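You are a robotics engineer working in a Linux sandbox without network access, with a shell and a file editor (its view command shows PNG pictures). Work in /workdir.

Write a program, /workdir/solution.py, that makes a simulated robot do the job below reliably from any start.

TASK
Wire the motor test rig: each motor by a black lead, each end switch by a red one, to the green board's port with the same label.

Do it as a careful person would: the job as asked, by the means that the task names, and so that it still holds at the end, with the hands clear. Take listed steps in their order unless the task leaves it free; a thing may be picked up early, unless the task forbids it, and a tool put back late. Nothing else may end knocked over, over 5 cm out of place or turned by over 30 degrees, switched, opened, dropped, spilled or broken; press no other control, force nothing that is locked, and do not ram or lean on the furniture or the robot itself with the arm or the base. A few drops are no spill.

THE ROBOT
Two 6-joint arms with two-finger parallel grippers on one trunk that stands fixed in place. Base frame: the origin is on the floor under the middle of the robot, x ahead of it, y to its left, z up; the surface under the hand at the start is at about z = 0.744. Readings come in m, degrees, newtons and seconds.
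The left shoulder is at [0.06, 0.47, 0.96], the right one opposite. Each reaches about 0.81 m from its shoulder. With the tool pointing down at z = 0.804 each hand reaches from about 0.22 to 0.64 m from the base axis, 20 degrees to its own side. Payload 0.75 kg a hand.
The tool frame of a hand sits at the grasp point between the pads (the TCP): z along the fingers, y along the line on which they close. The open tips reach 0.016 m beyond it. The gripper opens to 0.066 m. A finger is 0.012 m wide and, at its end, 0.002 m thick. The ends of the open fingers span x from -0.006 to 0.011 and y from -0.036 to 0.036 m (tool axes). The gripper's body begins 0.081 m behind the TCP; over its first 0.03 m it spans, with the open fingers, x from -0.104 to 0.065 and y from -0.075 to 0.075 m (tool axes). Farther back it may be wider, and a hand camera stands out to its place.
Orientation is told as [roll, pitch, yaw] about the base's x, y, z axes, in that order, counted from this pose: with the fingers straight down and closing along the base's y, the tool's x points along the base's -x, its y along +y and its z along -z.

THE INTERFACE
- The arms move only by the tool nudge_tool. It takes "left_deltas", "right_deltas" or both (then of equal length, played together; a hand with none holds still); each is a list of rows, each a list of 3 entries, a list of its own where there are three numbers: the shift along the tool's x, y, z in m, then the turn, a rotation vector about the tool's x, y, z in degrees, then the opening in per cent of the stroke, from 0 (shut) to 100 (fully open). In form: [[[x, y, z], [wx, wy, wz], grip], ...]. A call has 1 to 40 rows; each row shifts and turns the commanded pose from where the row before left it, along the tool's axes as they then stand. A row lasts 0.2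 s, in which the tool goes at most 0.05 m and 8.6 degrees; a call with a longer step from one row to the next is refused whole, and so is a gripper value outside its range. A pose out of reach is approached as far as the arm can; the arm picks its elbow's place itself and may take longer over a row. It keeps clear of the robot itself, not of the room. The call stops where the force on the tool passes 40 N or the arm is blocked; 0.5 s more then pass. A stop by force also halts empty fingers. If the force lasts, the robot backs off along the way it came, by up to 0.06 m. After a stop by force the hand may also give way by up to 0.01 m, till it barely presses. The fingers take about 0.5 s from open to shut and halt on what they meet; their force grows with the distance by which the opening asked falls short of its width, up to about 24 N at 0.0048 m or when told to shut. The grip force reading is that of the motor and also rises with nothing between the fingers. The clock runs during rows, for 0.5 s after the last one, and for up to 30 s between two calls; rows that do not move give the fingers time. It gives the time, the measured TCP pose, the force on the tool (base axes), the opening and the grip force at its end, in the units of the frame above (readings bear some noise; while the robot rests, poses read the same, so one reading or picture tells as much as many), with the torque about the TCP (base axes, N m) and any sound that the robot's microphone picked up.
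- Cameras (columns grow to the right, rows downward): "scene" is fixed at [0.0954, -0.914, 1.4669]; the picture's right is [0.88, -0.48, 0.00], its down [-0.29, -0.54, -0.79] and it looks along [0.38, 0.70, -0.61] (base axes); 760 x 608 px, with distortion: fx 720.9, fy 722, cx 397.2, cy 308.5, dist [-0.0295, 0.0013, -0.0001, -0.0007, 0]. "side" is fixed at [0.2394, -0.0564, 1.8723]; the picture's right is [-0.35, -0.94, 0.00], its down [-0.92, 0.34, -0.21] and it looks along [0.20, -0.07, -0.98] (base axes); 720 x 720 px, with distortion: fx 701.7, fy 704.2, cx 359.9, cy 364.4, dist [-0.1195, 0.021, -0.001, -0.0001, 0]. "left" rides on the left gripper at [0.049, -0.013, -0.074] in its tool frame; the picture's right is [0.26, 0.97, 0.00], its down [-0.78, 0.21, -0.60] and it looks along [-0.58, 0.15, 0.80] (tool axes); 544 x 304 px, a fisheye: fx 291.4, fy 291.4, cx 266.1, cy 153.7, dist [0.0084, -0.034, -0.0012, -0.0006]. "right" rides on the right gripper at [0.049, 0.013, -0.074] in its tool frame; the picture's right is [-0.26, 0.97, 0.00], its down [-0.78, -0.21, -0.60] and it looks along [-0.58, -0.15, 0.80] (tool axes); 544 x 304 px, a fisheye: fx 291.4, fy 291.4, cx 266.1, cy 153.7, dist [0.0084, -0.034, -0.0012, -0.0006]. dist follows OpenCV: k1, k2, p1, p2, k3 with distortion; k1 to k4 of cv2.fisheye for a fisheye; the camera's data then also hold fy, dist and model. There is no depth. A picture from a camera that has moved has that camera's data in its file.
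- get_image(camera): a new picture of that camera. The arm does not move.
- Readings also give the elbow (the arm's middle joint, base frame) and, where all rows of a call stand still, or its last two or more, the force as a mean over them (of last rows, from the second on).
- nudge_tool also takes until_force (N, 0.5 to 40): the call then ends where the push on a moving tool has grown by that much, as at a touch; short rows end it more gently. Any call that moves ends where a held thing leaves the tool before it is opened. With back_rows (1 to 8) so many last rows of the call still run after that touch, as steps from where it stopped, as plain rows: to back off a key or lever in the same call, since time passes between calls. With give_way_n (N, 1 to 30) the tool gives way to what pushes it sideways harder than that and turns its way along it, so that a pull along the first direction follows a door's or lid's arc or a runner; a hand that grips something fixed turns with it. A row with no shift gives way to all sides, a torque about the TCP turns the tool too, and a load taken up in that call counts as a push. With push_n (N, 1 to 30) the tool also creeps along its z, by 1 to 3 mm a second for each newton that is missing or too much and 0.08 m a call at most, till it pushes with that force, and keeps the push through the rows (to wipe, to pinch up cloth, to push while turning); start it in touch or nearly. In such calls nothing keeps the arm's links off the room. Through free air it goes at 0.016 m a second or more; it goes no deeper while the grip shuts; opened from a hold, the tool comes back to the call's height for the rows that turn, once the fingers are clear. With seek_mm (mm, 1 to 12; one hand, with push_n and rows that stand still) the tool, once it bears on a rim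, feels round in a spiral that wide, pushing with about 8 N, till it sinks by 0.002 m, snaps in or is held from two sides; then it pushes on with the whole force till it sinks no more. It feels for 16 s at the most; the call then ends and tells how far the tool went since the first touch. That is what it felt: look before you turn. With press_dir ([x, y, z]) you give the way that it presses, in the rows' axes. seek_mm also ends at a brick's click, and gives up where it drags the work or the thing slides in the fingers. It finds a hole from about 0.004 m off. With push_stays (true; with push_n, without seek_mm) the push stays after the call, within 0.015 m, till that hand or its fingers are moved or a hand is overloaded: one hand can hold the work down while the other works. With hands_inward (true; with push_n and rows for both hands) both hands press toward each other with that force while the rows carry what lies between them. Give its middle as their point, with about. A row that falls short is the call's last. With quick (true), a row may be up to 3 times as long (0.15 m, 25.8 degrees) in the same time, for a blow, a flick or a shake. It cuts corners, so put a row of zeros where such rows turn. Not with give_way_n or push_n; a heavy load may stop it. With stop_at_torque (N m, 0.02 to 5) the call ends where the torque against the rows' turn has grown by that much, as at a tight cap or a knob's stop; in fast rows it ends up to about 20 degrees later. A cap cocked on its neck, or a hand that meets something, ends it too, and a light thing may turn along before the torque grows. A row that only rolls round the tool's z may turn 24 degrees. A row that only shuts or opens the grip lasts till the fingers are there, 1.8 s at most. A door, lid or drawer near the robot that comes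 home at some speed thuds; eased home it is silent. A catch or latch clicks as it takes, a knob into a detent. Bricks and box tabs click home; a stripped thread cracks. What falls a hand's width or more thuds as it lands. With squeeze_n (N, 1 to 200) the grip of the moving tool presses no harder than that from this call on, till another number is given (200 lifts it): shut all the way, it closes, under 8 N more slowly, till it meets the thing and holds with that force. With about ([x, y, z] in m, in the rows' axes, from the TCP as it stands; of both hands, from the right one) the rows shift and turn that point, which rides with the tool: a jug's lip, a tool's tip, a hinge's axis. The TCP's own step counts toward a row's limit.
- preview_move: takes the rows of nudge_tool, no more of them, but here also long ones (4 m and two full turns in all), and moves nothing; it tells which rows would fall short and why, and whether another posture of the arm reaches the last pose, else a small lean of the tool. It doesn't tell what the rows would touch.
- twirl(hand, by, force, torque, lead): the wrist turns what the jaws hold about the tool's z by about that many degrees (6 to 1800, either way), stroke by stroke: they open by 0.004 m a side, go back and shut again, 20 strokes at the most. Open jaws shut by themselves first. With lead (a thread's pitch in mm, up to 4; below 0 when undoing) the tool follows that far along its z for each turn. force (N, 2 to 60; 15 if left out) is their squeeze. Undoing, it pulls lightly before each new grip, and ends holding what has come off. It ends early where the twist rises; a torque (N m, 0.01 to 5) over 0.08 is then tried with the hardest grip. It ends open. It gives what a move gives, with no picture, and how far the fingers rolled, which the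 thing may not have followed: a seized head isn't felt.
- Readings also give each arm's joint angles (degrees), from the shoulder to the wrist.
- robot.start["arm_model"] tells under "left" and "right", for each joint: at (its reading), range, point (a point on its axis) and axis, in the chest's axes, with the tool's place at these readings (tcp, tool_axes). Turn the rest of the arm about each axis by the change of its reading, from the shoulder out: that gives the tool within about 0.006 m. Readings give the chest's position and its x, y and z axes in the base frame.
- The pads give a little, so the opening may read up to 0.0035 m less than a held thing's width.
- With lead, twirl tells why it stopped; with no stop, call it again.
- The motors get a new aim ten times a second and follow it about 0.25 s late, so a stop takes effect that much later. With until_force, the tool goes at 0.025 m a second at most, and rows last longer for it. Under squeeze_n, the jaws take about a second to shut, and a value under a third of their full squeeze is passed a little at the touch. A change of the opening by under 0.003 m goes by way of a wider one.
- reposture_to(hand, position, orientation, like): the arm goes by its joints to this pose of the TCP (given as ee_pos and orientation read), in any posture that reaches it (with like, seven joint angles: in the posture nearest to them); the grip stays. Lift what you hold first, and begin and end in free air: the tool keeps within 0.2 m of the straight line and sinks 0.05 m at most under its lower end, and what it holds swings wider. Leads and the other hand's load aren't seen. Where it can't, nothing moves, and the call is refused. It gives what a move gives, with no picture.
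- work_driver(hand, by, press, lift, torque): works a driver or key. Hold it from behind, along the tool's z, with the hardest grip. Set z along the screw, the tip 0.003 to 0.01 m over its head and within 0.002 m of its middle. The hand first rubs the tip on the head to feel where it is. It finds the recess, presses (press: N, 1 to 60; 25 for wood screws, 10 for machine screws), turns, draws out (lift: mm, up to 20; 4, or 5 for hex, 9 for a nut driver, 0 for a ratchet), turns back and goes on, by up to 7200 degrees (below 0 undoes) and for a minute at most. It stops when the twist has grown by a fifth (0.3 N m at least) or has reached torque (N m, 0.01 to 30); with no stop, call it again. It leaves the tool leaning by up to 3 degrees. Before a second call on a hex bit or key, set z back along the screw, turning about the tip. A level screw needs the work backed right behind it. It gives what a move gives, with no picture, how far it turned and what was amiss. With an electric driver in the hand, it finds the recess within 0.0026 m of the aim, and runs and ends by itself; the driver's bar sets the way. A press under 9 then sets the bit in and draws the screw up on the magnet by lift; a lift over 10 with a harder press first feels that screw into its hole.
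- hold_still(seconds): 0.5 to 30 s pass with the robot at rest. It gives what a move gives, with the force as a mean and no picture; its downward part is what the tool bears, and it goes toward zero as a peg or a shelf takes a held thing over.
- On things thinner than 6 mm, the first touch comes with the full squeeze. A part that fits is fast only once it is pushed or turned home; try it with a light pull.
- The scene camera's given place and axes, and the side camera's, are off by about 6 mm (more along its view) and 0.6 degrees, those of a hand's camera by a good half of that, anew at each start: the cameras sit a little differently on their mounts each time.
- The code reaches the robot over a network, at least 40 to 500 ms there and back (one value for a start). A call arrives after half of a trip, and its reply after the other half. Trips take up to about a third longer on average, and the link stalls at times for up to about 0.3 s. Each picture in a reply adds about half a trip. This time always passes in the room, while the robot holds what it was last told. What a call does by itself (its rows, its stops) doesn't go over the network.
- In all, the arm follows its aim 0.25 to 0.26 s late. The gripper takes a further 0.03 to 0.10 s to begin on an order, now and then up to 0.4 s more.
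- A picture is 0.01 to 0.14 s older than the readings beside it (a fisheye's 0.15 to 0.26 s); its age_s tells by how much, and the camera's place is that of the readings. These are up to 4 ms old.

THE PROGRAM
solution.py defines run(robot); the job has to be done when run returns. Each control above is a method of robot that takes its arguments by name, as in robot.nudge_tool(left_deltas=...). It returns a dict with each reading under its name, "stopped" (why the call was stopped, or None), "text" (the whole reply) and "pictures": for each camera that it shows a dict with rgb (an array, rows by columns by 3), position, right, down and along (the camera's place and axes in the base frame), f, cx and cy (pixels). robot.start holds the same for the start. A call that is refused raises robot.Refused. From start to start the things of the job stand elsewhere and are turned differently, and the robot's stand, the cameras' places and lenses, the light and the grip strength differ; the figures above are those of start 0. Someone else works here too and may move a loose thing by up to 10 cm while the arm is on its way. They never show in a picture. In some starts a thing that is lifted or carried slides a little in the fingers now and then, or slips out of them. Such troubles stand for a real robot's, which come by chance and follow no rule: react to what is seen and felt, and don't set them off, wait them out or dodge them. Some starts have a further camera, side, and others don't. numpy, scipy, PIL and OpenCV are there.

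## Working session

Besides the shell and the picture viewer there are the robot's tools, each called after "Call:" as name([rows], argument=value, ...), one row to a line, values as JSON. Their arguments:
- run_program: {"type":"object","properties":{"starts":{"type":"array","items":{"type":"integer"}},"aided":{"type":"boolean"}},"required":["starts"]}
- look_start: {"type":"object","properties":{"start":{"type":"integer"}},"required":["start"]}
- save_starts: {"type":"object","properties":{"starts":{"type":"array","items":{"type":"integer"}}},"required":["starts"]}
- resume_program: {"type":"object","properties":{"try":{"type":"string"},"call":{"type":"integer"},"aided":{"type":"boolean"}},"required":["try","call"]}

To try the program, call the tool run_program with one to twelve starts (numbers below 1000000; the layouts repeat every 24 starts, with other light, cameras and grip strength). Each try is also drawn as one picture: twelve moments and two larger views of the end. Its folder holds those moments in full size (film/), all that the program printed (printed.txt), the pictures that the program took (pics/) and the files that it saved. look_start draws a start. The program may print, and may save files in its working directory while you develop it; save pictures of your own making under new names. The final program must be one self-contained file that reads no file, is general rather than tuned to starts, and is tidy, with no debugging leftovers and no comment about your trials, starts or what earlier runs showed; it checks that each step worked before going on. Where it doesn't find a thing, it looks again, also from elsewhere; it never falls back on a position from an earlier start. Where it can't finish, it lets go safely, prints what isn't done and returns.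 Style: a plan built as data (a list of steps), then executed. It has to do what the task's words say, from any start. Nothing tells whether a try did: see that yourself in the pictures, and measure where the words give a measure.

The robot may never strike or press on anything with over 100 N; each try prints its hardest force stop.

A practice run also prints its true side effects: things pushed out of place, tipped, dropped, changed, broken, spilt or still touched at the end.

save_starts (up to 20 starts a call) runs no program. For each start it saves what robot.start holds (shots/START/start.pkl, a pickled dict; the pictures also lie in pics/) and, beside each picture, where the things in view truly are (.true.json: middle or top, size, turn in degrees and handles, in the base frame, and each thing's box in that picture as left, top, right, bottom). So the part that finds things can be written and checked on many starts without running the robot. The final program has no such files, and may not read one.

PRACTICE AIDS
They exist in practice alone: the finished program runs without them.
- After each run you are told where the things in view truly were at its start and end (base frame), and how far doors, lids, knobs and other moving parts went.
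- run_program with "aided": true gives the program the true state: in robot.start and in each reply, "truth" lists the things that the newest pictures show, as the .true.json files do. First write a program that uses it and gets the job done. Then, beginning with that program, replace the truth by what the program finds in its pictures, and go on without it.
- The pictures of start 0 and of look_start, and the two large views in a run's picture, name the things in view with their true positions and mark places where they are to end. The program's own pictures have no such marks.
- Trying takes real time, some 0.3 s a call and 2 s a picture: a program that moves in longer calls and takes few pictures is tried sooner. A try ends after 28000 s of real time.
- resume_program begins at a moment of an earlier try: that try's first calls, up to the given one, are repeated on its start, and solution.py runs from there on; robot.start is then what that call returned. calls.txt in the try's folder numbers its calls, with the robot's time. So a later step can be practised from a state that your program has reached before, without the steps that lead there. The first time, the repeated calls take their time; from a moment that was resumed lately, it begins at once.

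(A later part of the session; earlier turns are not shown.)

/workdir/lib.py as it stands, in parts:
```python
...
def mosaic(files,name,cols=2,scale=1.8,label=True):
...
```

```bash
cd /workdir; cat dev.py stats.py off.py lib.py ed.py build.sh solution.py; ls runs | tail -30
```

```text
"""dev harness: logs to log.txt, pictures with fits, state pickles for resume"""
import sys,time,pickle,os,traceback,functools
import numpy as np, cv2, core
from core import *
np.set_printoptions(precision=1,suppress=True,linewidth=220)
LOG=None; ST=dict(n=0,last=None,fits=[],depth=0,t=0,truth=None,t0=time.time())
def log(*a):
    global LOG
    if LOG is None: LOG=open('log.txt','w',buffering=1)
    print(*a,file=LOG)
def fmt(x):
    if isinstance(x,Pose): n=x.R[:,2]; return f'P{x.p*1000}b{np.degrees(np.arctan2(n[0],n[2])):.0f}'
    if isinstance(x,Plug):
        n=x.pose.R[:,2]; return f"{'B' if x.wide else 'r'}{'e'*x.shape.on_edge}{CAL[0].rig().inv(x.middle)*1000}h{np.degrees(np.arctan2(n[1],n[0])):.0f}"
    if isinstance(x,Arm): return x.side
    if isinstance(x,Grasp): return f'G{x.args}'
    if isinstance(x,(tuple,list)): return '('+','.join(fmt(y) for y in x)+')'
    if isinstance(x,float): return f'{x:.3g}'
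    if isinstance(x,np.ndarray): return 'arr'
    return str(x)
CAL=[None]; LIMIT=[4200]
class Spy:
    def __init__(s,robot): s.robot=robot; s.start=robot.start; s.Refused=robot.Refused
    def __getattr__(s,name):
        if name.startswith('__'): raise AttributeError(name)
        def f(**k):
            if time.time()-ST['t0']>LIMIT[0] and name!='get_image': raise RuntimeError('watchdog')
            r=getattr(s.robot,name)(**k); ST['n']+=1; ST['truth']=r.get('truth') or ST['truth']; ST['t']=r.get('t',ST['t'])
            if r.get('heard') or r.get('stopped'): log(f"  ! #{ST['n']} {name} heard={r.get('heard')} stopped={str(r.get('stopped')).replace('it sank and bears again, or is held from two sides; the commanded pose is now t','sank').replace('stopped in ','')[:70]}",*[v for a,v in r.items() if 'went since' in a and 'stopped' not in a])
            if name in('nudge_tool','reposture_to'):
                h=k.get('hand') or ('left' if 'left_deltas' in k else 'right')
                log(f"    #{ST['n']}",name[:3],h[0],len(k.get(h+'_deltas',[])),{a:b for a,b in k.items() if a in('push_n','squeeze_n','seek_mm')} or '',r[h+'_ee_pos'],r[h+'_orientation'],'F',r[h+'_wrist_force'],'op',r[h+'_opening'],'q',r[h+'_joint angles'][4:],'t',r['t'])
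            return r
        return f
def flush():
    if ST['last']:
        n,v=ST['last']; cv2.imwrite(f'p{n:03d}.png',v.rgb[...,::-1]); im=cv2.resize(v.rgb,None,fx=2,fy=2,interpolation=cv2.INTER_CUBIC)
        for f in ST['fits']:
            for u,g,sh in zip(f.u,f.good,f.shown):
                if sh: cv2.circle(im,tuple(int(x) for x in np.round((u+.5)*2-.5)),1,(0,255,255) if g else (255,0,255),-1)
        if ST['fits']: cv2.imwrite(f'd{n:03d}.jpg',im[...,::-1])
        pickle.dump(slim(v),open(f'p{n:03d}.pkl','wb'))
    ST['last']=None; ST['fits']=[]
def slim(v): return dict(pose=v.pose,tool=v.tool,f=v.f,c=v.c,k=v.k,fingers=np.packbits(v.fingers),rig=CAL[0].rig(),truth=ST['truth'],n=v.n)
def loadview(d,n):
    s=pickle.load(open(f'{d}/p{n:03d}.pkl','rb')); rgb=cv2.imread(f'{d}/p{n:03d}.png')[...,::-1].copy(); R=s['pose'].R
    v=View(dict(rgb=rgb,right=R[:,0],down=R[:,1],along=R[:,2],position=s['pose'].p,f=s['f'][0],fy=s['f'][1],cx=s['c'][0],cy=s['c'][1],dist=s['k'][:4],model='fisheye'))
    v.tool=s['tool']; v.fingers=np.unpackbits(s['fingers']).reshape(rgb.shape[:2]); v.blocked=np.maximum(v.rim,cv2.dilate(v.fingers,np.ones((5,5)))); v.rigpose=s['rig']; v.truth=s['truth']; v.n=n
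    return v
def truth_near(p):
    c=[t for t in ST['truth'] or [] if 'plug' in t['name']]
    if not c: return ''
    t=min(c,key=lambda t:np.linalg.norm(np.array(t['centre'])-p)); return f"TRUE d{(np.array(t['centre'])-p)*1000} yaw {t['yaw']} tilt {t['tilt']}"
def ortho(S,step=0.001,x0=-0.1,x1=0.34,y0=-0.56,y1=0.56):
    g=plane_grid(x0,x1,y0,y1,0.004,step); P=S.rig(g); im=np.zeros(g.shape,np.float32); best=np.full(g.shape[:2],9.)
    for v in S.views:
        u=v.project(P); d=np.where(v.shows(u),np.linalg.norm(P-v.pose.p,axis=-1),9); m=d<best; im[m]=v.sample(u,v.rgb.astype(np.float32))[m]; best=np.minimum(best,d)
    im=np.ascontiguousarray(im[::-1,::-1].astype(np.uint8))
    def px(Q):
        q=S.rig.inv(Q); return np.round(np.stack([(y1-q[...,1])/step,(x1-q[...,0])/step],-1)).astype(np.int32)
    for k,p in enumerate(S.plugs):
        c=(0,255,255) if p.wide else (255,255,0)
        cv2.line(im,tuple(px(p.middle)),tuple(px(p.pose([0,0,0.02]))),(0,0,255),1); cv2.putText(im,f'{k} {p.score:.2f}',tuple(px(p.middle)+[-20,-12]),0,0.4,c,1)
        for q in p.lead: cv2.circle(im,tuple(px(q)),1,tuple(int(x) for x in np.random.default_rng(min(k,S.plugs.index(p.mate)) if p.mate in S.plugs else k+50).integers(80,255,3)),-1)
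    return im
def hook():
    def wrap(owner,name,after):
        f=getattr(owner,name)
        @functools.wraps(f)
        def g(*a,**k):
            r=f(*a,**k); after(r,*a); return r
        setattr(owner,name,g)
    def looked(v,arm,*a):
        flush(); v.n=ST['n']; ST['last']=(ST['n'],v)
        log(f"    #{ST['n']} look {arm.side[0]}",v.rig and f'{v.rig.count} {v.rig.share:.2f} s{v.rig.strain:.0f} {v.rig.moved[:3]*1000}','pinch',CAL[0].rig().inv(v.tool(PINCH))*1000)
    wrap(Arm,'look',looked)
    def inhand(f,v,shape,guess,*a):
        ST['fits'].append(f); h=v.tool.inv@f.pose; log(f"   held#{v.n} b{np.degrees(np.arctan2(h.R[0,2],h.R[2,2])):.0f} pinch{h.inv(PINCH)[::2]*1000} sc {f.score:.2f}",'EDGE'*shape.on_edge,f"(guess b{np.degrees(np.arctan2(guess.R[0,2],guess.R[2,2])):.0f} {guess.inv(PINCH)[::2]*1000})")
    wrap(core,'plug_in_hand',inhand)
    def atrest(f,v,shape,guess,*a):
        ST['fits'].append(f); log(f'   rest#{v.n} {fmt(Plug(f.pose,f.model))} tilt{f.pose.R[2,1:]*57.3} moved{(f.pose.p-guess.p)*1000} sc {f.score:.2f}')
    wrap(core,'plug_at_rest',atrest)
    def paired(r,S,wide,port=None,*a):
        if port is not None: log('   ranked',fmt(S.ranked[:3]))
    wrap(Survey,'pair',paired)
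    def surveyed(r,S,*a):
        log(f"   survey s{ST['n']:03d} plugs {len(S.plugs)} mated {sum(p.mate is not None for p in S.plugs)} wall {S.wall:.3f} minscore {min([p.score for p in S.plugs],default=0):.2f} norig {sum(v.rig is None for v in S.views)}"); cv2.imwrite(f"s{ST['n']:03d}.jpg",ortho(S)[...,::-1])
        pickle.dump(dict(views=[v.n for v in S.views],plugs=[(p.pose,p.wide) for p in S.plugs]),open(f"s{ST['n']:03d}.pkl",'wb'))
    wrap(Survey,'lead_points',surveyed)
    wrap(core,'break_in',lambda r,v,lead,c: log(f'   break#{v.n} at{CAL[0].rig().inv(c)[:2]*1000} from{CAL[0].rig().inv(lead[0])[:2]*1000} {r:.2f}'))
    wrap(core,'slot_lightness',lambda r,v,rig,port: r is not None and r<0.75 and log(f'   slot#{v.n} {port} {r:.2f}'))
    ml=core.match_labels
    def labels(views,rig):
        r=ml(views,rig); log('   hues',len(views),np.array([np.degrees(np.angle(label_hue(views,rig,l))) for l in LABELS]),r)
        return r or (len(views)>3 and [(10,5),(11,4),(6,0),(7,2),(8,1),(9,3)])
    core.match_labels=labels
    for g in STRAIGHT_GRASPS+MOVING_GRASPS:
        z=lying(0)@g.R; g.args=f"{'S' if g.straight else 'M'} z{z[:,2]*57.3} tw{g.twist} sp{g.spare*1000:.0f}"
    for name in 'advance choose way_to_take_ pick pivot_pose set_upright plug_in set_down read_labels check_ports draw_out press_home'.split():
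        def make(name,f):
            def g(self,*a):
                if name=='advance':
                    pickle.dump({k:v for k,v in self.__dict__.items() if k not in('robot','arms')}|dict(arms={s:{k:v for k,v in x.__dict__.items() if k!='robot'} for s,x in self.arms.items()}),open(f"st{ST['n']:03d}.pkl",'wb'))
                if name not in('choose','pivot_pose'): log(f"> #{ST['n']} {name}{fmt(a[:1] if name=='plug_in' else a)}",f"t={ST['t']:.0f} real={time.time()-ST['t0']:.0f} filled={sorted(self.filled)}" if name=='advance' else '')
                try: r=f(self,*a)
                except Trouble as e: log(f"< #{ST['n']} {name} TROUBLE {e}"); raise
                if r is not None: log(f"< {name} {fmt(r)}")
                if name=='pick': log('   grasp',self.hold.arm.side,fmt(self.hold.grasp),'op',self.hold.arm.opening)
                if name=='check_ports': log('   filled',sorted(self.filled))
                if name=='read_labels': log('   links',self.links)
                return r
            return g
        if hasattr(Job,name): setattr(Job,name,make(name,getattr(Job,name)))
def start(robot,state=None):
    hook(); r=Spy(robot)
    if state:
        r.start=robot.hold_still(seconds=0.5); ST['n']=int(state[-7:-4])+1
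    job=Job(r)
    if state:
        d=pickle.load(open(state,'rb'))
        for s,x in d.pop('arms').items(): job.arms[s].__dict__.update(x)
        job.__dict__.update(d)
    CAL[0]=job.calibration
    return job
def finish(job):
    flush()
    for c in ('scene','side'):
        try: cv2.imwrite(f'end_{c}.jpg',job.robot.get_image(camera=c)['pictures'][c]['rgb'][...,::-1])
        except Exception: pass
    print('filled',len(job.filled),f"t={ST['t']:.0f} real={time.time()-ST['t0']:.0f} cpu={time.process_time():.0f}")
def play(robot,plan,state=None,spare=4):
    import threading; t=threading.Timer(LIMIT[0]+200,lambda: os._exit(3)); t.daemon=True; t.start()
    job=start(robot,state); job.spare_goes=spare; core.print=log
    try:
        for name,*args in plan: getattr(job,name)(*args)
    except Exception: log(traceback.format_exc()); print(traceback.format_exc()[-300:])
    finish(job)
import re,sys,glob
for d in sys.argv[1:]:
  for f in sorted(glob.glob(f'runs/{d}*/log.txt')):
    L=open(f).read().split('\n'); print('==',f)
    cur=''
    for l in L:
        if l.startswith('> ') and 'pick(' in l:
            if cur: print(cur)
            m=re.search(r'#(\d+) pick\((\w+)\[(.*)\]h(-?\d+),(\d+)',l); v=[float(x) for x in m[3].split()]
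            cur=f'#{m[1]} {m[2]}{v[0]:.0f},{v[1]:.0f} h{m[4]}>{m[5]}'
        elif l.startswith('   grasp'): cur+=' '+l.split()[1][0].upper()+l.split()[2][1]
        elif l.startswith('   held#'):
            m=re.search(r'b(-?\d+) pinch\[(.*?)\] sc (\S+)',l); v=[float(x) for x in m[2].split()]; cur+=f' {m[1]}/{-v[1]:.0f}/{m[3][2:]}'
        elif l.startswith('< pivot_pose'): cur+=' P'+l.split(',')[1][:-1]
        elif 'plug_in(' in l: cur+=' IN'
        elif 'set_down(' in l: cur+=' DOWN'
        elif l.startswith('  !'):
            m=re.search(r'#(\d+) \S+ heard=(.*) stopped=(.*)',l); w=re.search(r'\[(.*)\]',m[3])
            cur+=' '+(m[2].upper()+'#'+m[1] if m[2] not in('None','snap') else 'snap' if m[2]=='snap' else 'MISS' if w else 'STOP:'+m[3][:40])+(str([round(float(x)*1000) for x in w[1].split(',')]).replace(' ','') if w else '')
        elif 'TROUBLE' in l and ('advance' in l): cur+=' !'+l.split('TROUBLE')[1]
    print(cur)
"""offline restore of a job + survey from a run dir"""
import sys,pickle,glob,numpy as np
sys.path.insert(0,'/workdir')
import dev,core
from core import *
class Dummy: pass
def restore(d,sn):
    st=max(f for f in glob.glob(d+'/st[0-9]*.pkl') if int(f.split('/st')[-1][:-4])<=sn) if True else None
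    st=sorted((int(f.split('/st')[-1][:-4]),f) for f in glob.glob(d+'/st[0-9]*.pkl') if int(f.split('/st')[-1][:-4])<=sn)[-1][1]
    D=pickle.load(open(st,'rb')); job=Job.__new__(Job); job.arms={}
    for s,x in D.pop('arms').items():
        a=Arm.__new__(Arm); a.__dict__.update(x); job.arms[s]=a
    job.__dict__.update(D); dev.CAL[0]=job.calibration
    views=[dev.loadview(d,n) for n in pickle.load(open(f'{d}/s{sn:03d}.pkl','rb'))['views']]
    return job,views
def survey(job,views):
    tether=next((p for p in sorted(job.filled) if job.partner[p] not in job.filled),None)
    S=Survey(views,job.rig,job.wall,job.filled); plug=None if tether is None else S.pair(WIDE[tether],tether,job.bystanders)
    for w in {False,True}-{None if tether is None else WIDE[tether]}: S.pair(w)
    job.room=Room(job.rig,job.wall,job.filled,job.arches,S.plugs,S.lead_points(0.083,0.105))
    return S,plug,tether
import pickle, json, numpy as np, cv2
def load(s): return pickle.load(open(f'/workdir/shots/{s}/start.pkl','rb'))
def save(n,rgb): cv2.imwrite(f'/workdir/v/{n}.png',rgb[...,::-1])
import glob,os
def mosaic(files,name,cols=2,scale=1.8,label=True):
    ims=[]
    for f in files:
        im=cv2.imread(f) if isinstance(f,str) else f[...,::-1].copy()
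        im=cv2.resize(im,None,fx=scale,fy=scale,interpolation=cv2.INTER_CUBIC if scale>1 else cv2.INTER_AREA)
        if label and isinstance(f,str): cv2.putText(im,os.path.basename(f)[:-4],(4,16),0,0.55,(0,255,255),1)
        ims.append(im)
    H=max(i.shape[0] for i in ims);W=max(i.shape[1] for i in ims)
    ims=[np.pad(i,((0,H-i.shape[0]),(0,W-i.shape[1]),(0,0))) for i in ims]
    while len(ims)%cols: ims.append(np.zeros_like(ims[0]))
    cv2.imwrite(f'/workdir/v/{name}.png',np.vstack([np.hstack(ims[i:i+cols]) for i in range(0,len(ims),cols)]))
from scipy.spatial.transform import Rotation as Rot
R0=np.diag([-1.,1,-1])
def ori(rpy): return Rot.from_euler('xyz',rpy,degrees=True).as_matrix()@R0
def loadpic(f):
    d=json.load(open(f[:-4]+'.json')); d['rgb']=cv2.imread(f)[...,::-1].copy(); return d
def camR(c): return np.array([c['right'],c['down'],c['along']],float).T
def proj(c,P):
    q=(np.asarray(P,float)-np.array(c['position']))@camR(c); k=c['dist']
    if c['model']=='fisheye':
        r=np.hypot(q[...,0],q[...,1])+1e-12; t=np.arctan2(r,q[...,2]); td=t*(1+k[0]*t**2+k[1]*t**4+k[2]*t**6+k[3]*t**8)
        x,y=q[...,0]/r*td,q[...,1]/r*td
    else:
        a,b=q[...,0]/q[...,2],q[...,1]/q[...,2]; r2=a*a+b*b; s=1+k[0]*r2+k[1]*r2**2+k[4]*r2**3
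        x=a*s+2*k[2]*a*b+k[3]*(r2+2*a*a); y=b*s+k[2]*(r2+2*b*b)+2*k[3]*a*b
    return np.stack([c['f']*x+c['cx'],c['fy']*y+c['cy']],-1)
def warp(c,P):
    uv=proj(c,P).astype(np.float32); return cv2.remap(c['rgb'],uv[...,0],uv[...,1],cv2.INTER_CUBIC)
def sub(f,*pairs):
    f='/workdir/'+f; s=open(f).read()
    for a,b in zip(pairs[::2],pairs[1::2]):
        assert s.count(a)==1,(f,a,s.count(a)); s=s.replace(a,b)
    open(f,'w').write(s)
def cut(f,start,end,new):
    f='/workdir/'+f; s=open(f).read(); assert s.count(start)==1,(start,s.count(start)); i=s.index(start); j=s.index(end,i+1) if end else len(s)
    open(f,'w').write(s[:i]+new+s[j:])
cd /workdir; cat parts/p*.py > core.py; python3 -m pyflakes core.py 2>/dev/null | head; cd /tmp; python3 -c "import runpy; runpy.run_path('/workdir/solution.py')['run']" && echo ok
import sys; sys.path.insert(0,"/workdir")
import dev
def run(robot): dev.play(robot, dev.PLAN)
016_start9
017_start0
017_start2
019_start12
019_start13
019_start14
019_start16
019_start17
019_start20
019_start21
019_start22
019_start3
020_start0
020_start1
020_start2
020_start3
020_start4
020_start5
021_start0
021_start1
021_start11
021_start14
021_start17
021_start22
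021_start3
021_start4
021_start6
021_start7
021_start8
021_start9
```

```bash
cd /workdir; python3 stats.py 021; nproc; free -g
```

```text
== runs/021_start0/log.txt
#55 B85,378 h103>6 LS 63/16/71 P0.29 65/16/78 12/11/63 IN 13/11/59 snap[-1,3,-7]
#106 Be132,59 h-46>0 RS 52/20/72 P0.08 52/19/75 3/15/56 IN 5/17/66 15/15/61 snap[-2,-2,-7]
#172 B216,-409 h-90>9 RS 62/16/76 P-0.29 63/16/72 19/14/56 IN 20/15/55 snap[0,0,-6]
#222 B179,-87 h72>3 RS 62/20/78 P-0.08 62/19/75 6/17/68 IN 7/16/54 snap[-1,0,-7]
#279 r125,432 h90>10 LS 65/16/74 P0.15 64/16/69 12/12/46 12/12/46 IN 11/13/48 1/15/56 snap[3,0,-7]
#332 r98,78 h120>5 RM DOWN POP#344
== runs/021_start1/log.txt
#51 r154,-258 h-113>11 RS 61/18/77 P-0.15 64/18/72 9/14/62 IN 8/16/52 snap[-3,-3,-7]
#105 r213,5 h37>4 RS 61/16/76 P0.03 64/16/78 11/14/66 IN 9/15/62 snap[0,-1,-6]
#160 B218,-438 h-99>9 RS 62/17/81 P-0.3 61/17/68 11/15/60 IN 10/15/64 snap[-2,1,-7]
#210 B216,-118 h43>3 RS 67/17/78 P-0.14 67/17/69 11/13/60 IN POP#232 14/13/63 snap[0,0,-4]
#272 B-27,-253 h-18>9 ! the plug can't be reached
#289 B-27,-253 h-16>9 ! the plug can't be reached
#306 B-27,-253 h-17>9 ! the plug can't be reached
#323 B-27,-253 h-16>9 ! the plug can't be reached
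== runs/021_start11/log.txt
#39 r114,324 h88>10 LS 62/16/80 P0.17 65/16/78 11/14/65 IN 10/14/60 snap[-3,1,-7]
#90 r93,-17 h-99>5 RM DOWN
#119 r127,27 h-98>5 LS 62/18/76 P-0.02 63/18/80 6/14/57 IN 6/14/66 snap[-3,2,-7]
#169 B201,436 h86>6 LS 64/16/80 P0.29 66/16/76 14/13/58 IN 15/14/66 snap[-3,1,-7]
#223 B148,68 h-82>0 LS 62/17/81 P0.1 61/16/77 8/14/70 IN 7/13/69 10/12/60 snap[-2,3,-7]
#288 r98,-359 h-95>11 RS 62/16/79 P-0.15 63/16/71 11/14/61 IN 11/14/53 snap[0,0,-5]
#341 r126,18 h90>4 RS 62/19/81 P0.02 61/18/77 19/14/61 IN 20/15/64 snap[0,-3,-6] POP#376
#407 r-58,117 h38>10 LM DOWN
#437 r126,121 h9>10 LS 58/17/78 P0.14 60/18/80 3/14/70 IN POP#460 4/15/69 7/14/73 11/13/71 snap[0,0,-4] POP#501 ! the lead's other plug isn't found
== runs/021_start14/log.txt
#44 B155,-438 h-98>9 RS 61/18/75 P-0.28 60/17/72 15/15/54 IN 15/16/57 snap[0,0,-6]
#94 B169,-84 h73>3 RS 59/19/77 P-0.08 61/19/73 6/15/64 IN 6/14/68 snap[0,0,-5]
#147 B96,407 h107>6 LS 63/15/73 P0.29 64/15/71 10/13/50 IN 8/13/56 snap[-2,2,-6]
#197 B191,115 h-54>0 DOWN ! the fingers hold no plug
#226 B238,113 h-63>0 LS 62/18/78 P0.08 59/17/64 -0/12/61 IN -0/12/69 snap[-2,3,-6]
#276 r148,420 h86>10 LS 61/16/74 P0.16 61/16/70 10/12/54 IN 11/12/55 snap[-2,3,-7]
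#326 r116,68 h-110>5 RM DOWN
#357 r121,-56 h-84>5 RS 51/14/75 P-0.02 52/14/71 30/13/57 IN 38/13/60 snap[-4,-4,-7]
#413 r130,-4 h78>4 RS 63/17/75 P0.02 62/17/69 15/14/53 IN 15/15/65 snap[-4,-5,-7]
#464 r115,-167 h-112>11 RS 60/16/76 P-0.15 63/16/68 29/16/43 14/11/46 IN 28/15/40 56/15/53 59/15/41 81/6/45 59/15/43 76/6/44 58/15/39 79/6/48 DOWN ! the plug sits badly in the fingers
#545 r146,-204 h-103>11 RS 60/10/66 P-0.15 63/10/60 23/8/51 IN 23/7/54 snap[-3,0,-7]
#599 B216,-429 h-103>8 RS 62/16/74 P-0.18 61/16/66 18/14/53 IN 15/13/51 snap[0,0,-5] ! the lead's other plug isn't found ! the lead's other plug isn't found
== runs/021_start17/log.txt
#51 B236,-451 h-84>9 RS 63/16/79 P-0.29 64/16/76 19/14/66 IN 20/14/59 21/13/55 snap[-2,1,-6]
#113 B40,-108 h138>3 RS 60/18/78 P-0.08 61/19/78 9/17/67 IN 8/16/70 snap[0,0,-6]
#168 B227,413 h71>6 LS 66/17/83 P0.29 66/16/79 10/13/57 IN 15/14/63 snap[-2,2,-7]
#219 B93,48 h-95>0 RS 63/17/78 P0.15 64/17/80 15/16/67 IN POP#244 18/16/70 snap[0,0,-4] ! the lead's other plug isn't found ! the lead's other plug isn't found ! the lead's other plug isn't found ! the lead's other plug isn't found
== runs/021_start22/log.txt
#53 B162,-406 h-97>9 RS 61/16/76 P-0.23 61/15/68 20/14/59 IN 19/13/52 25/13/49 25/12/48 33/12/52 snap[0,1,-6]
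#125 B156,-67 h74>3 RS 63/16/79 P-0.08 60/16/70 13/14/62 IN 13/14/53 snap[-3,0,-7]
#184 r85,-425 h-96>11 RS 64/18/77 P-0.15 65/17/69 7/15/63 IN 7/14/59 7/14/62 snap[-2,-1,-7]
#247 r95,-111 h73>4 RM DOWN
#277 r132,-103 h79>4 RS 62/17/71 P0.04 64/17/70 12/15/54 IN 12/14/60 snap[-3,0,-7]
#329 r123,386 h92>10 LS 64/18/76 P0.15 65/18/72 5/13/52 IN 5/13/57 snap[-4,2,-7] ! the lead's other plug isn't found ! the lead's other plug isn't found ! the lead's other plug isn't found ! the lead's other plug isn't found
== runs/021_start3/log.txt
#45 B212,397 h83>6 LS 63/16/80 P0.29 66/16/74 14/13/57 IN 11/14/69 snap[0,1,-6]
#98 B190,113 h-57>0 LS 62/20/80 P0.1 63/20/62 -3/12/64 IN -0/12/75 snap[0,3,-6]
#153 r95,-397 h-99>11 RS 62/12/67 P-0.15 63/12/70 13/9/51 IN 12/9/51 snap[0,0,-4]
#205 r121,-4 h96>4 RS 60/16/73 P-0.05 61/16/75 6/13/62 IN POP#230 6/14/63 snap[1,0,-5]
#272 r70,-102 h-3>11 STOP:row 4 (right hand): the held thing left  ! the fingers hold no plug ! the lead's other plug isn't found ! the lead's other plug isn't found ! the lead's other plug isn't found
== runs/021_start4/log.txt
#44 r106,-424 h-94>11 RS 62/16/72 P-0.15 61/16/73 9/14/66 IN 10/14/55 10/14/62 snap[-2,-2,-6]
#106 r140,-47 h93>4 RS 62/17/69 P0.02 62/17/73 27/15/62 IN 27/15/58 snap[0,-1,-6]
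#161 B156,-382 h-84>9 RS 62/15/74 P-0.29 60/15/70 16/13/57 IN 18/14/59 snap[0,0,-4]
#213 B109,-49 h90>3 RS 66/18/79 P-0.08 67/19/77 4/13/63 IN 8/13/72 snap[0,-1,-5]
#268 B174,360 h91>7 LS 63/16/77 P0.24 66/16/75 9/14/71 IN 10/14/58 snap[0,1,-5]
#316 B184,26 h-70>2 LS 67/19/78 P0.01 66/19/72 4/13/61 IN 5/12/69 snap[-2,5,-7]
#372 B167,456 h79>6 LS 60/15/76 P0.29 59/15/72 13/13/61 IN 12/13/69 snap[0,1,-5]
#422 B107,69 h-106>0 LS 64/18/79 P0.09 66/18/74 6/15/69 IN 6/14/73 snap[-1,3,-6]
#474 r112,421 h98>10 LS 64/15/74 P0.15 65/15/68 14/14/51 IN 15/14/54 snap[0,1,-6] ! the lead's other plug isn't found ! the lead's other plug isn't found ! the lead's other plug isn't found ! the lead's other plug isn't found ! the lead's other plug isn't found
== runs/021_start6/log.txt
#39 r105,354 h88>10 LS 64/17/80 P0.22 62/17/76 -1/12/56 IN 7/12/76 snap[0,3,-6]
#91 r95,-4 h-112>5 ! the fingers hold no plug
#120 r94,-10 h-113>5 STOP:row 1 (right hand): the force on the too ! the fingers hold no plug
#151 r94,-15 h-108>5 RS 62/17/71 P0.02 69/18/73 21/13/55 IN 17/14/61 snap[-3,1,-8]
#204 r91,-444 h-98>11 RS 65/15/77 P-0.3 66/15/76 19/13/61 IN 21/14/59 snap[-1,1,-7]
#255 r45,-114 h170>4 RS 62/19/68 P0.02 63/19/74 11/14/52 IN 13/14/58 snap[0,1,-5]
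#306 B140,-392 h-83>9 RS 62/15/80 P-0.29 65/16/72 15/13/67 IN 17/14/54 snap[-3,1,-6]
#357 B101,-47 h95>3 RS 63/20/80 P-0.09 63/19/75 29/17/59 IN 35/16/66 snap[0,-1,-5]
#409 B219,-333 h-98>8 RS 62/16/80 P-0.22 64/16/75 14/17/54 IN 14/15/57 MISS[4,0,-10] 13/16/29 5/10/51 10/9/48 2/7/49 5/10/52 DOWN ! the plug doesn't snap into the port
#494 B183,-345 h-90>8 RS 63/17/78 P-0.18 64/17/70 17/16/58 IN 14/15/56 snap[-5,1,-7]
#548 B214,-46 h61>1 RS 62/16/75 P-0.01 63/16/76 3/12/54 IN POP#571 7/11/75 snap[0,-1,-6] POP#583 THUD#611
#627 B275,-50 h-80>2 RS 61/16/81 P-0.02 64/16/68 -3/11/42 -4/9/43 DOWN ! the plug sits badly in the fingers
== runs/021_start7/log.txt
#42 B147,-399 h-98>9 RS 62/16/76 P-0.3 62/16/72 12/13/62 IN 11/13/66 snap[2,-1,-5]
#92 B163,-78 h75>3 RS 72/20/80 P-0.15 72/20/76 3/15/64 IN POP#114 2/15/62 snap[0,-1,-6] ! the lead's other plug isn't found ! the lead's other plug isn't found ! the lead's other plug isn't found ! the lead's other plug isn't found
== runs/021_start8/log.txt
#42 r86,350 h94>10 LS 70/16/78 P0.21 70/16/70 13/14/54 IN 13/15/61 snap[0,-1,-5]
#90 r98,-6 h-108>5 LS 65/17/76 P0.02 64/17/74 2/12/53 IN 8/12/57 snap[-2,3,-6]
#145 B182,-413 h-85>9 RS 63/15/79 P-0.31 64/15/76 17/13/62 IN 17/13/66 snap[0,0,-4]
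#196 B140,-63 h81>3 RS 69/18/79 P-0.12 72/18/78 10/13/67 IN 14/14/67 snap[0,0,-5]
#247 r97,-403 h-92>11 RS 65/12/78 P-0.12 63/11/70 18/9/60 IN 10/8/65 snap[-3,0,-6]
#300 r103,-88 h118>4 RS 61/17/81 P0.02 63/17/78 14/13/60 IN 14/13/62 15/12/59 MISS[1,8,-11] 16/11/64 snap[0,0,-6]
#378 B220,-366 h-87>8 RS 63/16/82 P-0.22 64/16/79 13/13/65 IN 14/14/70 snap[0,0,-4]
#427 Be182,-37 h15>1 LS 64/16/61 P-0.01 66/15/59 9/11/44 9/12/44 IN 11/12/49 11/12/49 10/12/55 11/12/54 snap[0,3,-6]
#506 B296,293 h34>6 LS 56/16/77 P0.28 54/15/73 9/12/54 IN 10/13/65 snap[-2,3,-7]
#554 B143,69 h-85>0 LS 69/17/78 P0.09 71/16/74 4/13/60 IN 5/13/70 6/12/67 9/11/65 snap[0,1,-5]
#628 B172,339 h105>7 LS 64/17/75 P0.22 65/16/68 11/15/56 IN POP#651 11/15/59 snap[0,0,-5]
#706 B221,58 h-40>6 LS 62/18/74 P0.26 62/18/73 13/16/62 IN POP#733 14/15/59 snap[-2,2,-7]
#775 B40,338 h120>7 LS 65/16/75 P0.2 66/16/72 2/14/59 IN POP#800 2/13/62 snap[1,0,-5]
#867 B-47,169 h-36>0 LM DOWN
#896 B157,268 h18>0 LM DOWN POP#905
== runs/021_start9/log.txt
#49 r51,441 h102>10 LS 64/15/76 P0.15 65/15/69 26/9/44 26/9/44 IN 25/9/53 snap[0,-1,-5]
#101 r123,56 h-82>5 RS 63/17/77 P0.02 62/16/66 2/13/41 -3/13/42 IN 3/12/68 snap[0,0,-4]
#152 B188,437 h86>6 LS 61/16/76 P0.29 63/16/74 12/14/56 IN 12/15/52 snap[0,1,-6]
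#204 B143,68 h-84>0 RS 67/17/78 P0.08 67/16/59 3/12/54 IN 9/12/56 snap[1,1,-6]
#255 B150,-328 h-90>9 RS 63/16/78 P-0.29 64/16/70 10/14/56 IN 9/14/60 snap[1,0,-4]
#306 B144,-70 h85>3 RS 70/20/83 P-0.09 69/20/68 5/14/48 4/14/47 IN 7/14/56 snap[0,0,-6]
#355 r115,-349 h-85>11 RS 64/16/77 P-0.21 64/16/63 16/12/47 16/12/47 IN 17/13/46 -10/8/50 snap[-1,0,-7]
#420 r103,-44 h145>4 ! the fingers hold no plug
#448 r105,-29 h123>4 ! the fingers hold no plug
#475 r108,-16 h115>4 RS 55/17/72 P0.02 55/17/67 7/15/41 -4/14/42 IN 6/14/54 snap[0,0,-5]
#526 B256,-391 h-85>8 RS 64/16/77 P-0.22 63/16/65 16/13/51 IN 17/13/50 snap[-1,-1,-7]
#578 B211,-38 h52>1 RS 65/17/81 P-0.01 65/17/69 5/14/47 5/14/49 IN POP#603 6/14/60 snap[0,-1,-6] POP#614
#658 B221,44 h-99>2 THUD#660 RM DOWN
#717 B162,-8 h-101>2 RS 59/14/78 P-0.02 61/14/65 18/13/42 -12/8/42 IN 17/13/54 MISS[12,-2,-10] 26/11/53 snap[0,0,-4]
#799 B200,171 h41>7 RS 55/16/79 P0.18 56/16/67 7/11/48 6/11/48 IN POP#821 12/10/50 snap[-2,-3,-6] POP#838
2
               total        used        free      shared  buff/cache   available
Mem:               3           0           3           0           0           3
Swap:              0           0           0
```

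```bash
cd /workdir; grep -n "" runs/021_start7/log.txt | sed -n '/#92 pick/,/#125/p' | cut -c1-220; ls runs/021_start7 | tr '\n' ' ' | cut -c1-1500
```

```text
116:> #92 pick(B[163.3 -77.7   6.4]h75,3) 
117:    #93 nud l 9  [0.2781, 0.5163, 1.0526] [0.4, 1.4, -2.6] F [1.4, 1.5, 1.4] op 0.066 q [-0.7, 90.4, -14.0] t 228.1
118:    #94 nud r 23  [0.4823, -0.1719, 0.8181] [3.4, 25.3, -103.8] F [-0.1, -0.1, 1.0] op 0.0449 q [28.1, 35.2, 113.0] t 233.5
119:    #95 look r 149 0.83 s2 [-0.2  1.2  0.3] pinch [163.8 -85.8  68.7]
120:   rest#95 B[161.5 -77.    5.8]h69 tilt[-0.2 -8.2] moved[-0.8  0.4 -1.8] sc 0.83
121:    #96 nud r 5  [0.4733, -0.1702, 0.772] [0.0, 17.7, -110.8] F [-2.3, -2.1, 1.0] op 0.0449 q [18.2, 36.5, 129.1] t 236.0
122:    #97 look r 41 0.66 s3 [1.  0.2 0.6] pinch [152.5 -84.4  20.4]
123:   rest#97 B[160.9 -76.3   4.6]h68 tilt[ 3.3 -6.6] moved[-0.5  0.8 -0.9] sc 0.80
124:    #98 nud r 3  [0.4758, -0.1679, 0.7546] [3.6, 19.8, -109.7] F [-2.5, -5.0, 11.5] op 0.0314 q [19.3, 28.8, 127.1] t 237.9
125:    #99 nud r 4  [0.4724, -0.1648, 0.7544] [3.4, 19.8, -109.3] F [-3.1, -2.5, 7.3] op 0.0162 q [19.4, 28.8, 127.1] t 239.7
126:    #100 nud r 5  [0.47, -0.1672, 0.7846] [3.1, 18.8, -109.3] F [2.3, 1.6, -1.0] op 0.0162 q [16.4, 33.5, 130.3] t 241.4
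127:   grasp right GS z[ 26.9  -0.  -50.6] tw0 sp14 op 0.0162
128:    #101 look r 41 0.67 s2 [0.7 0.4 0.6] pinch [150.2 -81.9  33. ]
129:   held#101 b72 pinch[ -0.6 -20.1] sc 0.80  (guess b62 [ -1.6 -15.3])
130:> #101 set_upright(3) 
131:< pivot_pose (20,-0.15)
132:    #102 nud r 26  [0.4347, -0.2249, 0.8094] [-0.7, -21.4, 0.1] F [0.8, 0.0, 1.3] op 0.0162 q [-27.4, 31.4, 61.2] t 248.2
133:    #103 look r None pinch [ 111.  -148.7   52.7]
134:   held#103 b72 pinch[ -1.4 -19.9] sc 0.76  (guess b72 [ -0.6 -20.1])
135:    #104 nud r 4  [0.4305, -0.2246, 0.7779] [-0.3, -20.5, 0.0] F [-0.3, 0.3, 0.8] op 0.0162 q [-29.6, 27.2, 64.3] t 250.3
136:    #105 nud r 8 {'push_n': 2} [0.4308, -0.2244, 0.7724] [-0.3, -20.6, 0.1] F [-0.8, -1.2, 5.0] op 0.0158 q [-30.7, 26.3, 65.4] t 252.7
137:    #106 nud r 4  [0.429, -0.2258, 0.7719] [0.0, -20.9, -0.4] F [4.7, 3.1, 4.1] op 0.0158 q [-31.7, 25.7, 66.9] t 254.2
138:    #107 nud r 2 {'squeeze_n': 5} [0.4279, -0.2263, 0.7712] [-0.1, -20.8, -0.3] F [4.3, 3.0, 2.3] op 0.0166 q [-31.7, 25.7, 66.9] t 255.3
139:    #108 nud r 19  [0.4031, -0.2298, 0.7811] [-0.8, -20.4, -0.3] F [4.2, 1.3, -0.9] op 0.0167 q [-32.8, 26.6, 70.1] t 259.9
140:    #109 nud r 3  [0.4008, -0.2299, 0.7811] [-0.8, -20.4, -0.2] F [5.4, 2.0, -0.6] op 0.0167 q [-33.0, 26.5, 70.5] t 261.2
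141:    #110 nud r 3 {'squeeze_n': 200} [0.4007, -0.2299, 0.7812] [-0.9, -20.4, 0.0] F [4.0, 1.7, -1.4] op 0.016 q [-33.2, 26.5, 70.5] t 262.5
142:    #111 nud r 6  [0.4129, -0.2292, 0.8139] [-1.4, -19.1, 0.5] F [-0.2, 1.1, -1.4] op 0.016 q [-24.7, 33.2, 59.5] t 264.5
143:    #112 look r None pinch [  88.1 -152.4   57.4]
144:   held#112 b3 pinch[  1.  -15.4] sc 0.64  (guess b13 [  2.  -15.7])
145:> #112 plug_in(3) 
146:    #113 rep r 0  [0.4133, -0.2293, 0.8144] [-1.5, -19.2, 0.6] F [-0.8, -1.6, -0.4] op 0.016 q [-24.7, 33.3, 59.5] t 266.1
147:  ! #114 nudge_tool heard=pop stopped=None
148:    #114 nud r 12  [0.2813, -0.1369, 0.8354] [-0.3, -5.1, 0.2] F [0.7, 0.1, 0.8] op 0.016 q [-5.9, 49.0, 62.2] t 269.2
149:    #115 look r 413 0.89 s0 [-0.3  0.1 -0.1] pinch [-47.9 -57.7  79.7]
150:   held#115 b2 pinch[  0.8 -14.7] sc 0.62  (guess b3 [  1.  -15.4])
151:    #116 nud r 4  [0.2786, -0.1376, 0.81] [-0.4, -4.3, 0.1] F [0.7, -0.2, 0.7] op 0.016 q [-5.4, 45.4, 62.2] t 271.4
152:    #117 nud r 4  [0.2972, -0.1378, 0.8119] [-0.9, -4.3, 0.4] F [-1.8, -2.6, -0.5] op 0.016 q [-5.5, 47.2, 59.7] t 272.9
153:    #118 look r 330 0.91 s0 [-0.3  0.1 -0.2] pinch [-31.9 -58.9  56.3]
154:    #119 nud r 2  [0.2986, -0.1374, 0.8091] [-0.9, -4.6, 0.4] F [-0.7, -1.4, 0.9] op 0.016 q [-5.9, 46.6, 60.1] t 274.6
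155:    #120 nud r 2  [0.2981, -0.1381, 0.8086] [-1.0, -4.5, 0.2] F [0.3, 1.5, 0.1] op 0.016 q [-5.9, 46.6, 60.2] t 275.7
156:  ! #121 nudge_tool heard=snap stopped=row 5 (right hand): sankhe measured one [0.0004, -0.0011, -0.0056]
157:    #121 nud r 5 {'push_n': 14, 'seek_mm': 4} [0.298, -0.1388, 0.7979] [-0.9, -4.1, 0.3] F [-0.4, -1.5, 0.8] op 0.016 q [-5.5, 45.1, 59.8] t 280.4
158:    #122 nud r 3 {'squeeze_n': 200} [0.2987, -0.1391, 0.7978] [-1.1, -4.3, 0.4] F [-0.3, -0.2, -0.3] op 0.0268 q [-5.8, 45.2, 59.9] t 281.9
159:    #123 nud r 6  [0.2944, -0.144, 0.84] [-1.8, -3.6, 0.0] F [0.6, -0.8, -1.8] op 0.0268 q [-5.0, 52.5, 59.3] t 283.9
160:    #124 nud r 2  [0.2731, -0.1395, 0.8592] [-1.0, -4.1, 0.4] F [1.3, 2.2, -1.5] op 0.0268 q [-5.0, 53.9, 61.8] t 285.0
161:> #124 check_ports() 
162:    #125 rep r 0  [0.2735, -0.1385, 0.8591] [-0.8, -4.3, 0.4] F [1.1, 1.4, 0.7] op 0.0268 q [-5.0, 53.6, 61.8] t 285.9
calls.txt d044.jpg d046.jpg d050.jpg d052.jpg d061.jpg d064.jpg d095.jpg d097.jpg d101.jpg d103.jpg d112.jpg d115.jpg end_scene.jpg end_side.jpg film film.png log.txt p006.pkl p006.png p008.pkl p008.png p010.pkl p010.png p013.pkl p013.png p015.pkl p015.png p017.pkl p017.png p019.pkl p019.png p022.pkl p022.png p024.pkl p024.png p026.pkl p026.png p028.pkl p028.png p031.pkl p031.png p033.pkl p033.png p035.pkl p035.png p037.pkl p037.png p039.pkl p039.png p042.pkl p042.png p044.pkl p044.png p046.pkl p046.png p050.pkl p050.png p052.pkl p052.png p061.pkl p061.png p064.pkl p064.png p067.pkl p067.png p077.pkl p077.png p079.pkl p079.png p081.pkl p081.png p083.pkl p083.png p085.pkl p085.png p088.pkl p088.png p090.pkl p090.png p092.pkl p092.png p095.pkl p095.png p097.pkl p097.png p101.pkl p101.png p103.pkl p103.png p112.pkl p112.png p115.pkl p115.png p118.pkl p118.png p127.pkl p127.png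 p129.pkl p129.png p131.pkl p131.png p133.pkl p133.png p136.pkl p136.png p138.pkl p138.png p140.pkl p140.png p142.pkl p142.png p144.pkl p144.png p147.pkl p147.png p149.pkl p149.png p151.pkl p151.png p153.pkl p153.png p155.pkl p155.png p157.pkl p157.png p159.pkl p159.png p161.pkl p161.png p163.pkl p163.png p166.pkl p166.png p168.pkl p168.png p170.pkl p170.png p172.pkl p172.png p174.pkl p174.png p177.pkl p177.png p179.pkl p179.png p181.pkl p181.png p183.pkl p183.png p185.pkl p185.png p187.pkl p187.png p189.pkl p189.png p191.pkl p191.png p194.pkl p194.png p196.pkl p196.png p198.pkl p198.png p200.pkl p200.png p
```

```bash
cd /workdir; python3 -c "
from lib import *
d='runs/021_start7/'
mosaic([d+f'p{n:03d}.png' for n in (95,101,103,112,115,127)],'a',cols=2,scale=1.5)"
```

```text
(no output)
```

View /workdir/v/a.png

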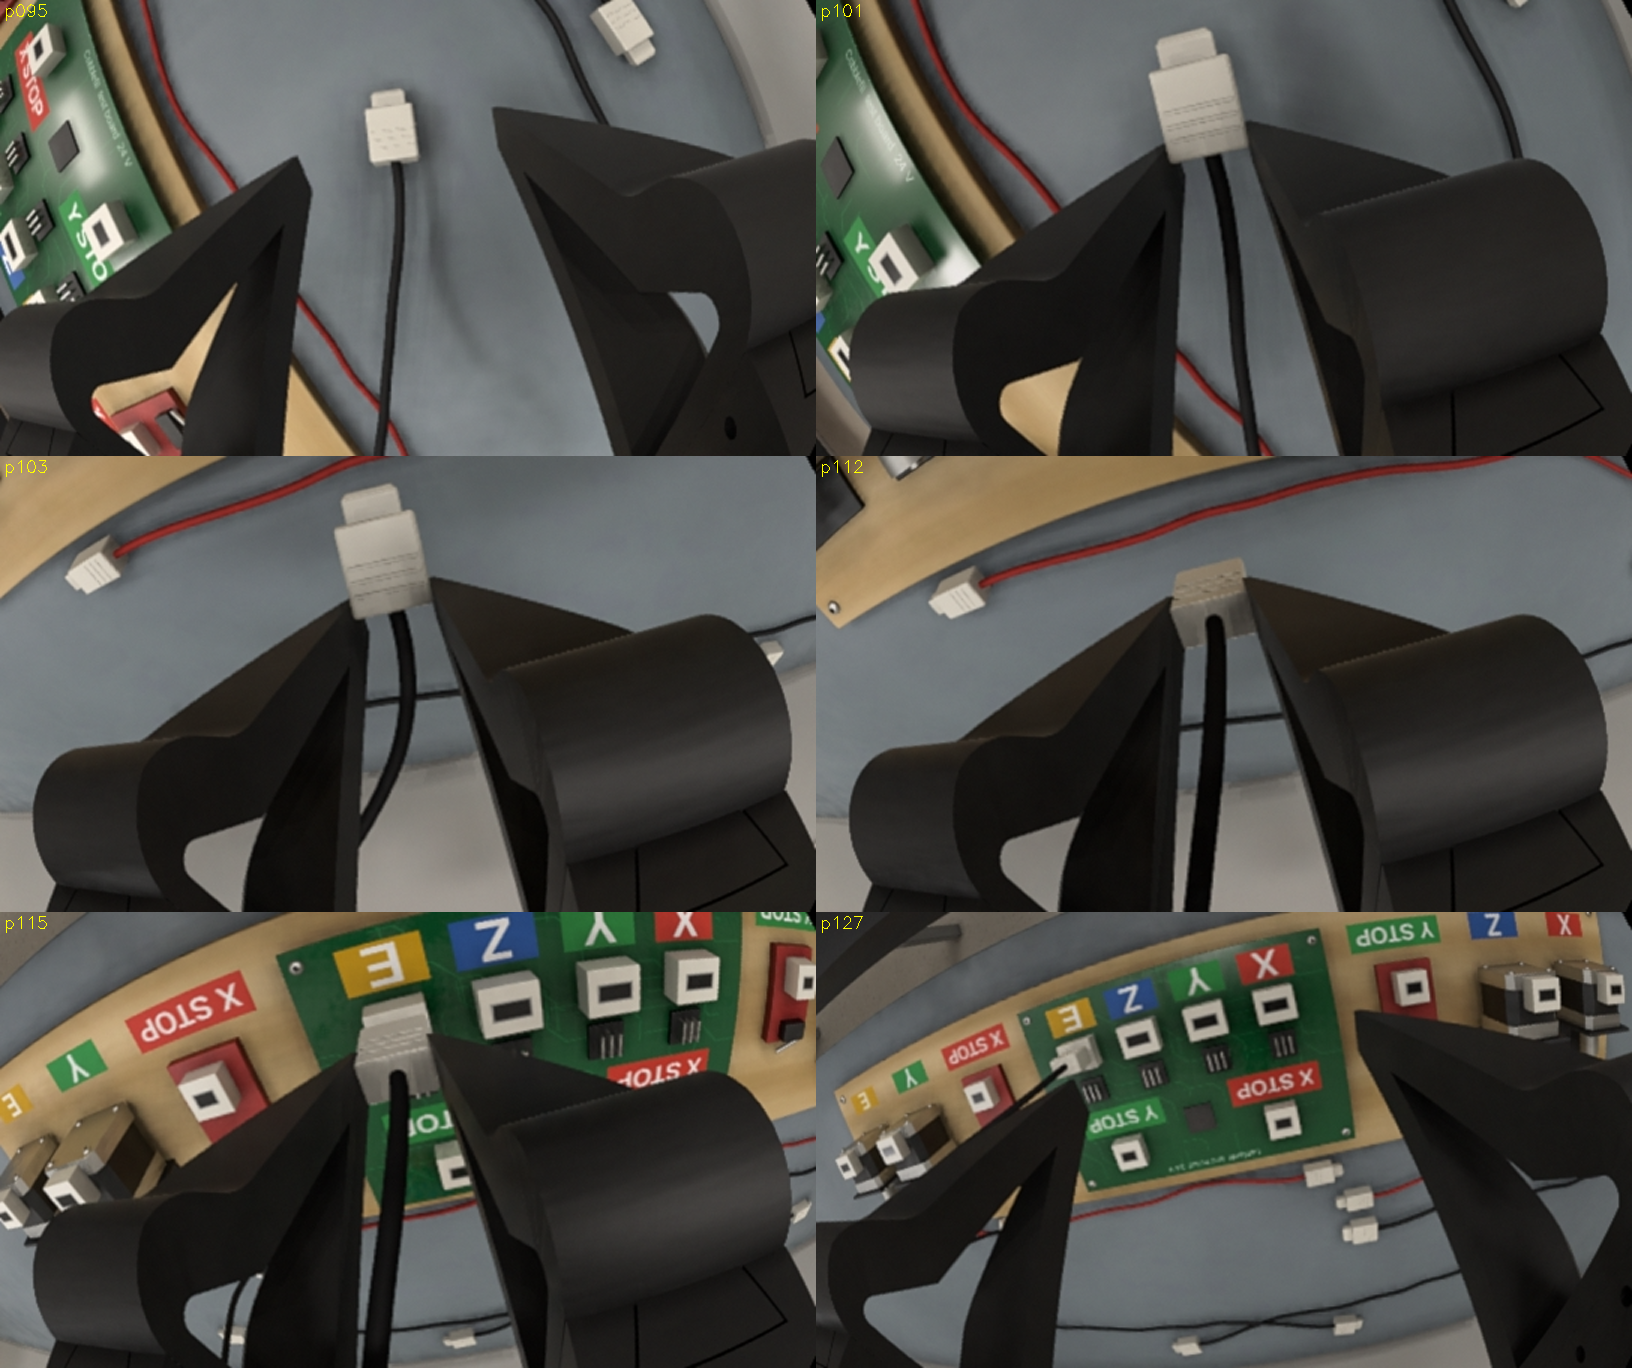

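View /workdir/runs/021_start7/s092.jpg

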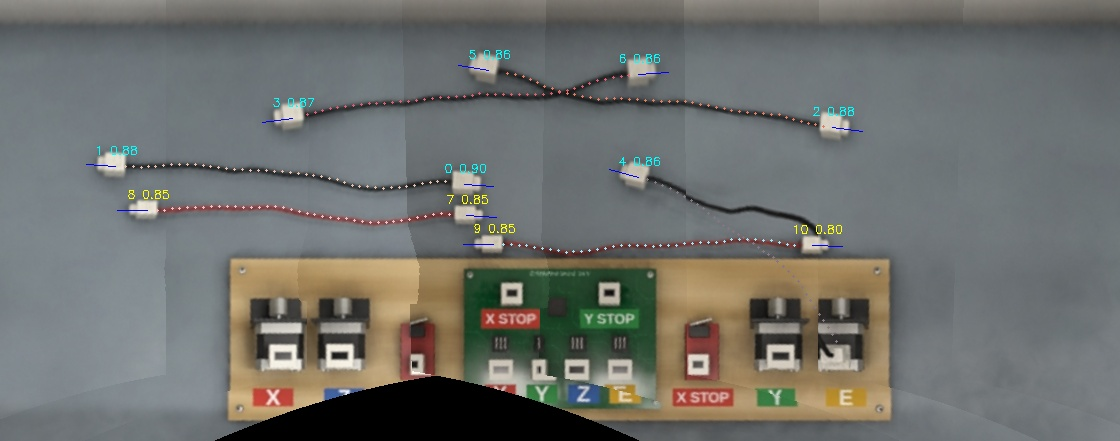

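```bash
cd /workdir; sed -n '111,116p' runs/021_start7/calls.txt | cut -c1-400; ls runs/021_start7/st*; ls runs/021_start7/pics | head -3; ls runs/021_start7/film
```

```text
111 264.5 s nudge_tool
112 264.7 s get_image
113 266.1 s reposture_to
114 269.2 s nudge_tool
115 269.5 s get_image
116 271.4 s nudge_tool
runs/021_start7/st022.pkl
runs/021_start7/st074.pkl
runs/021_start7/st138.pkl
runs/021_start7/st181.pkl
runs/021_start7/st224.pkl
runs/021_start7/st267.pkl
000_left.json
000_left.png
000_right.json
00_0s.png
01_24s.png
02_54s.png
03_92s.png
04_140s.png
05_176s.png
06_228s.png
07_284s.png
08_356s.png
09_535s.png
10_712s.png
11_841s.png
```

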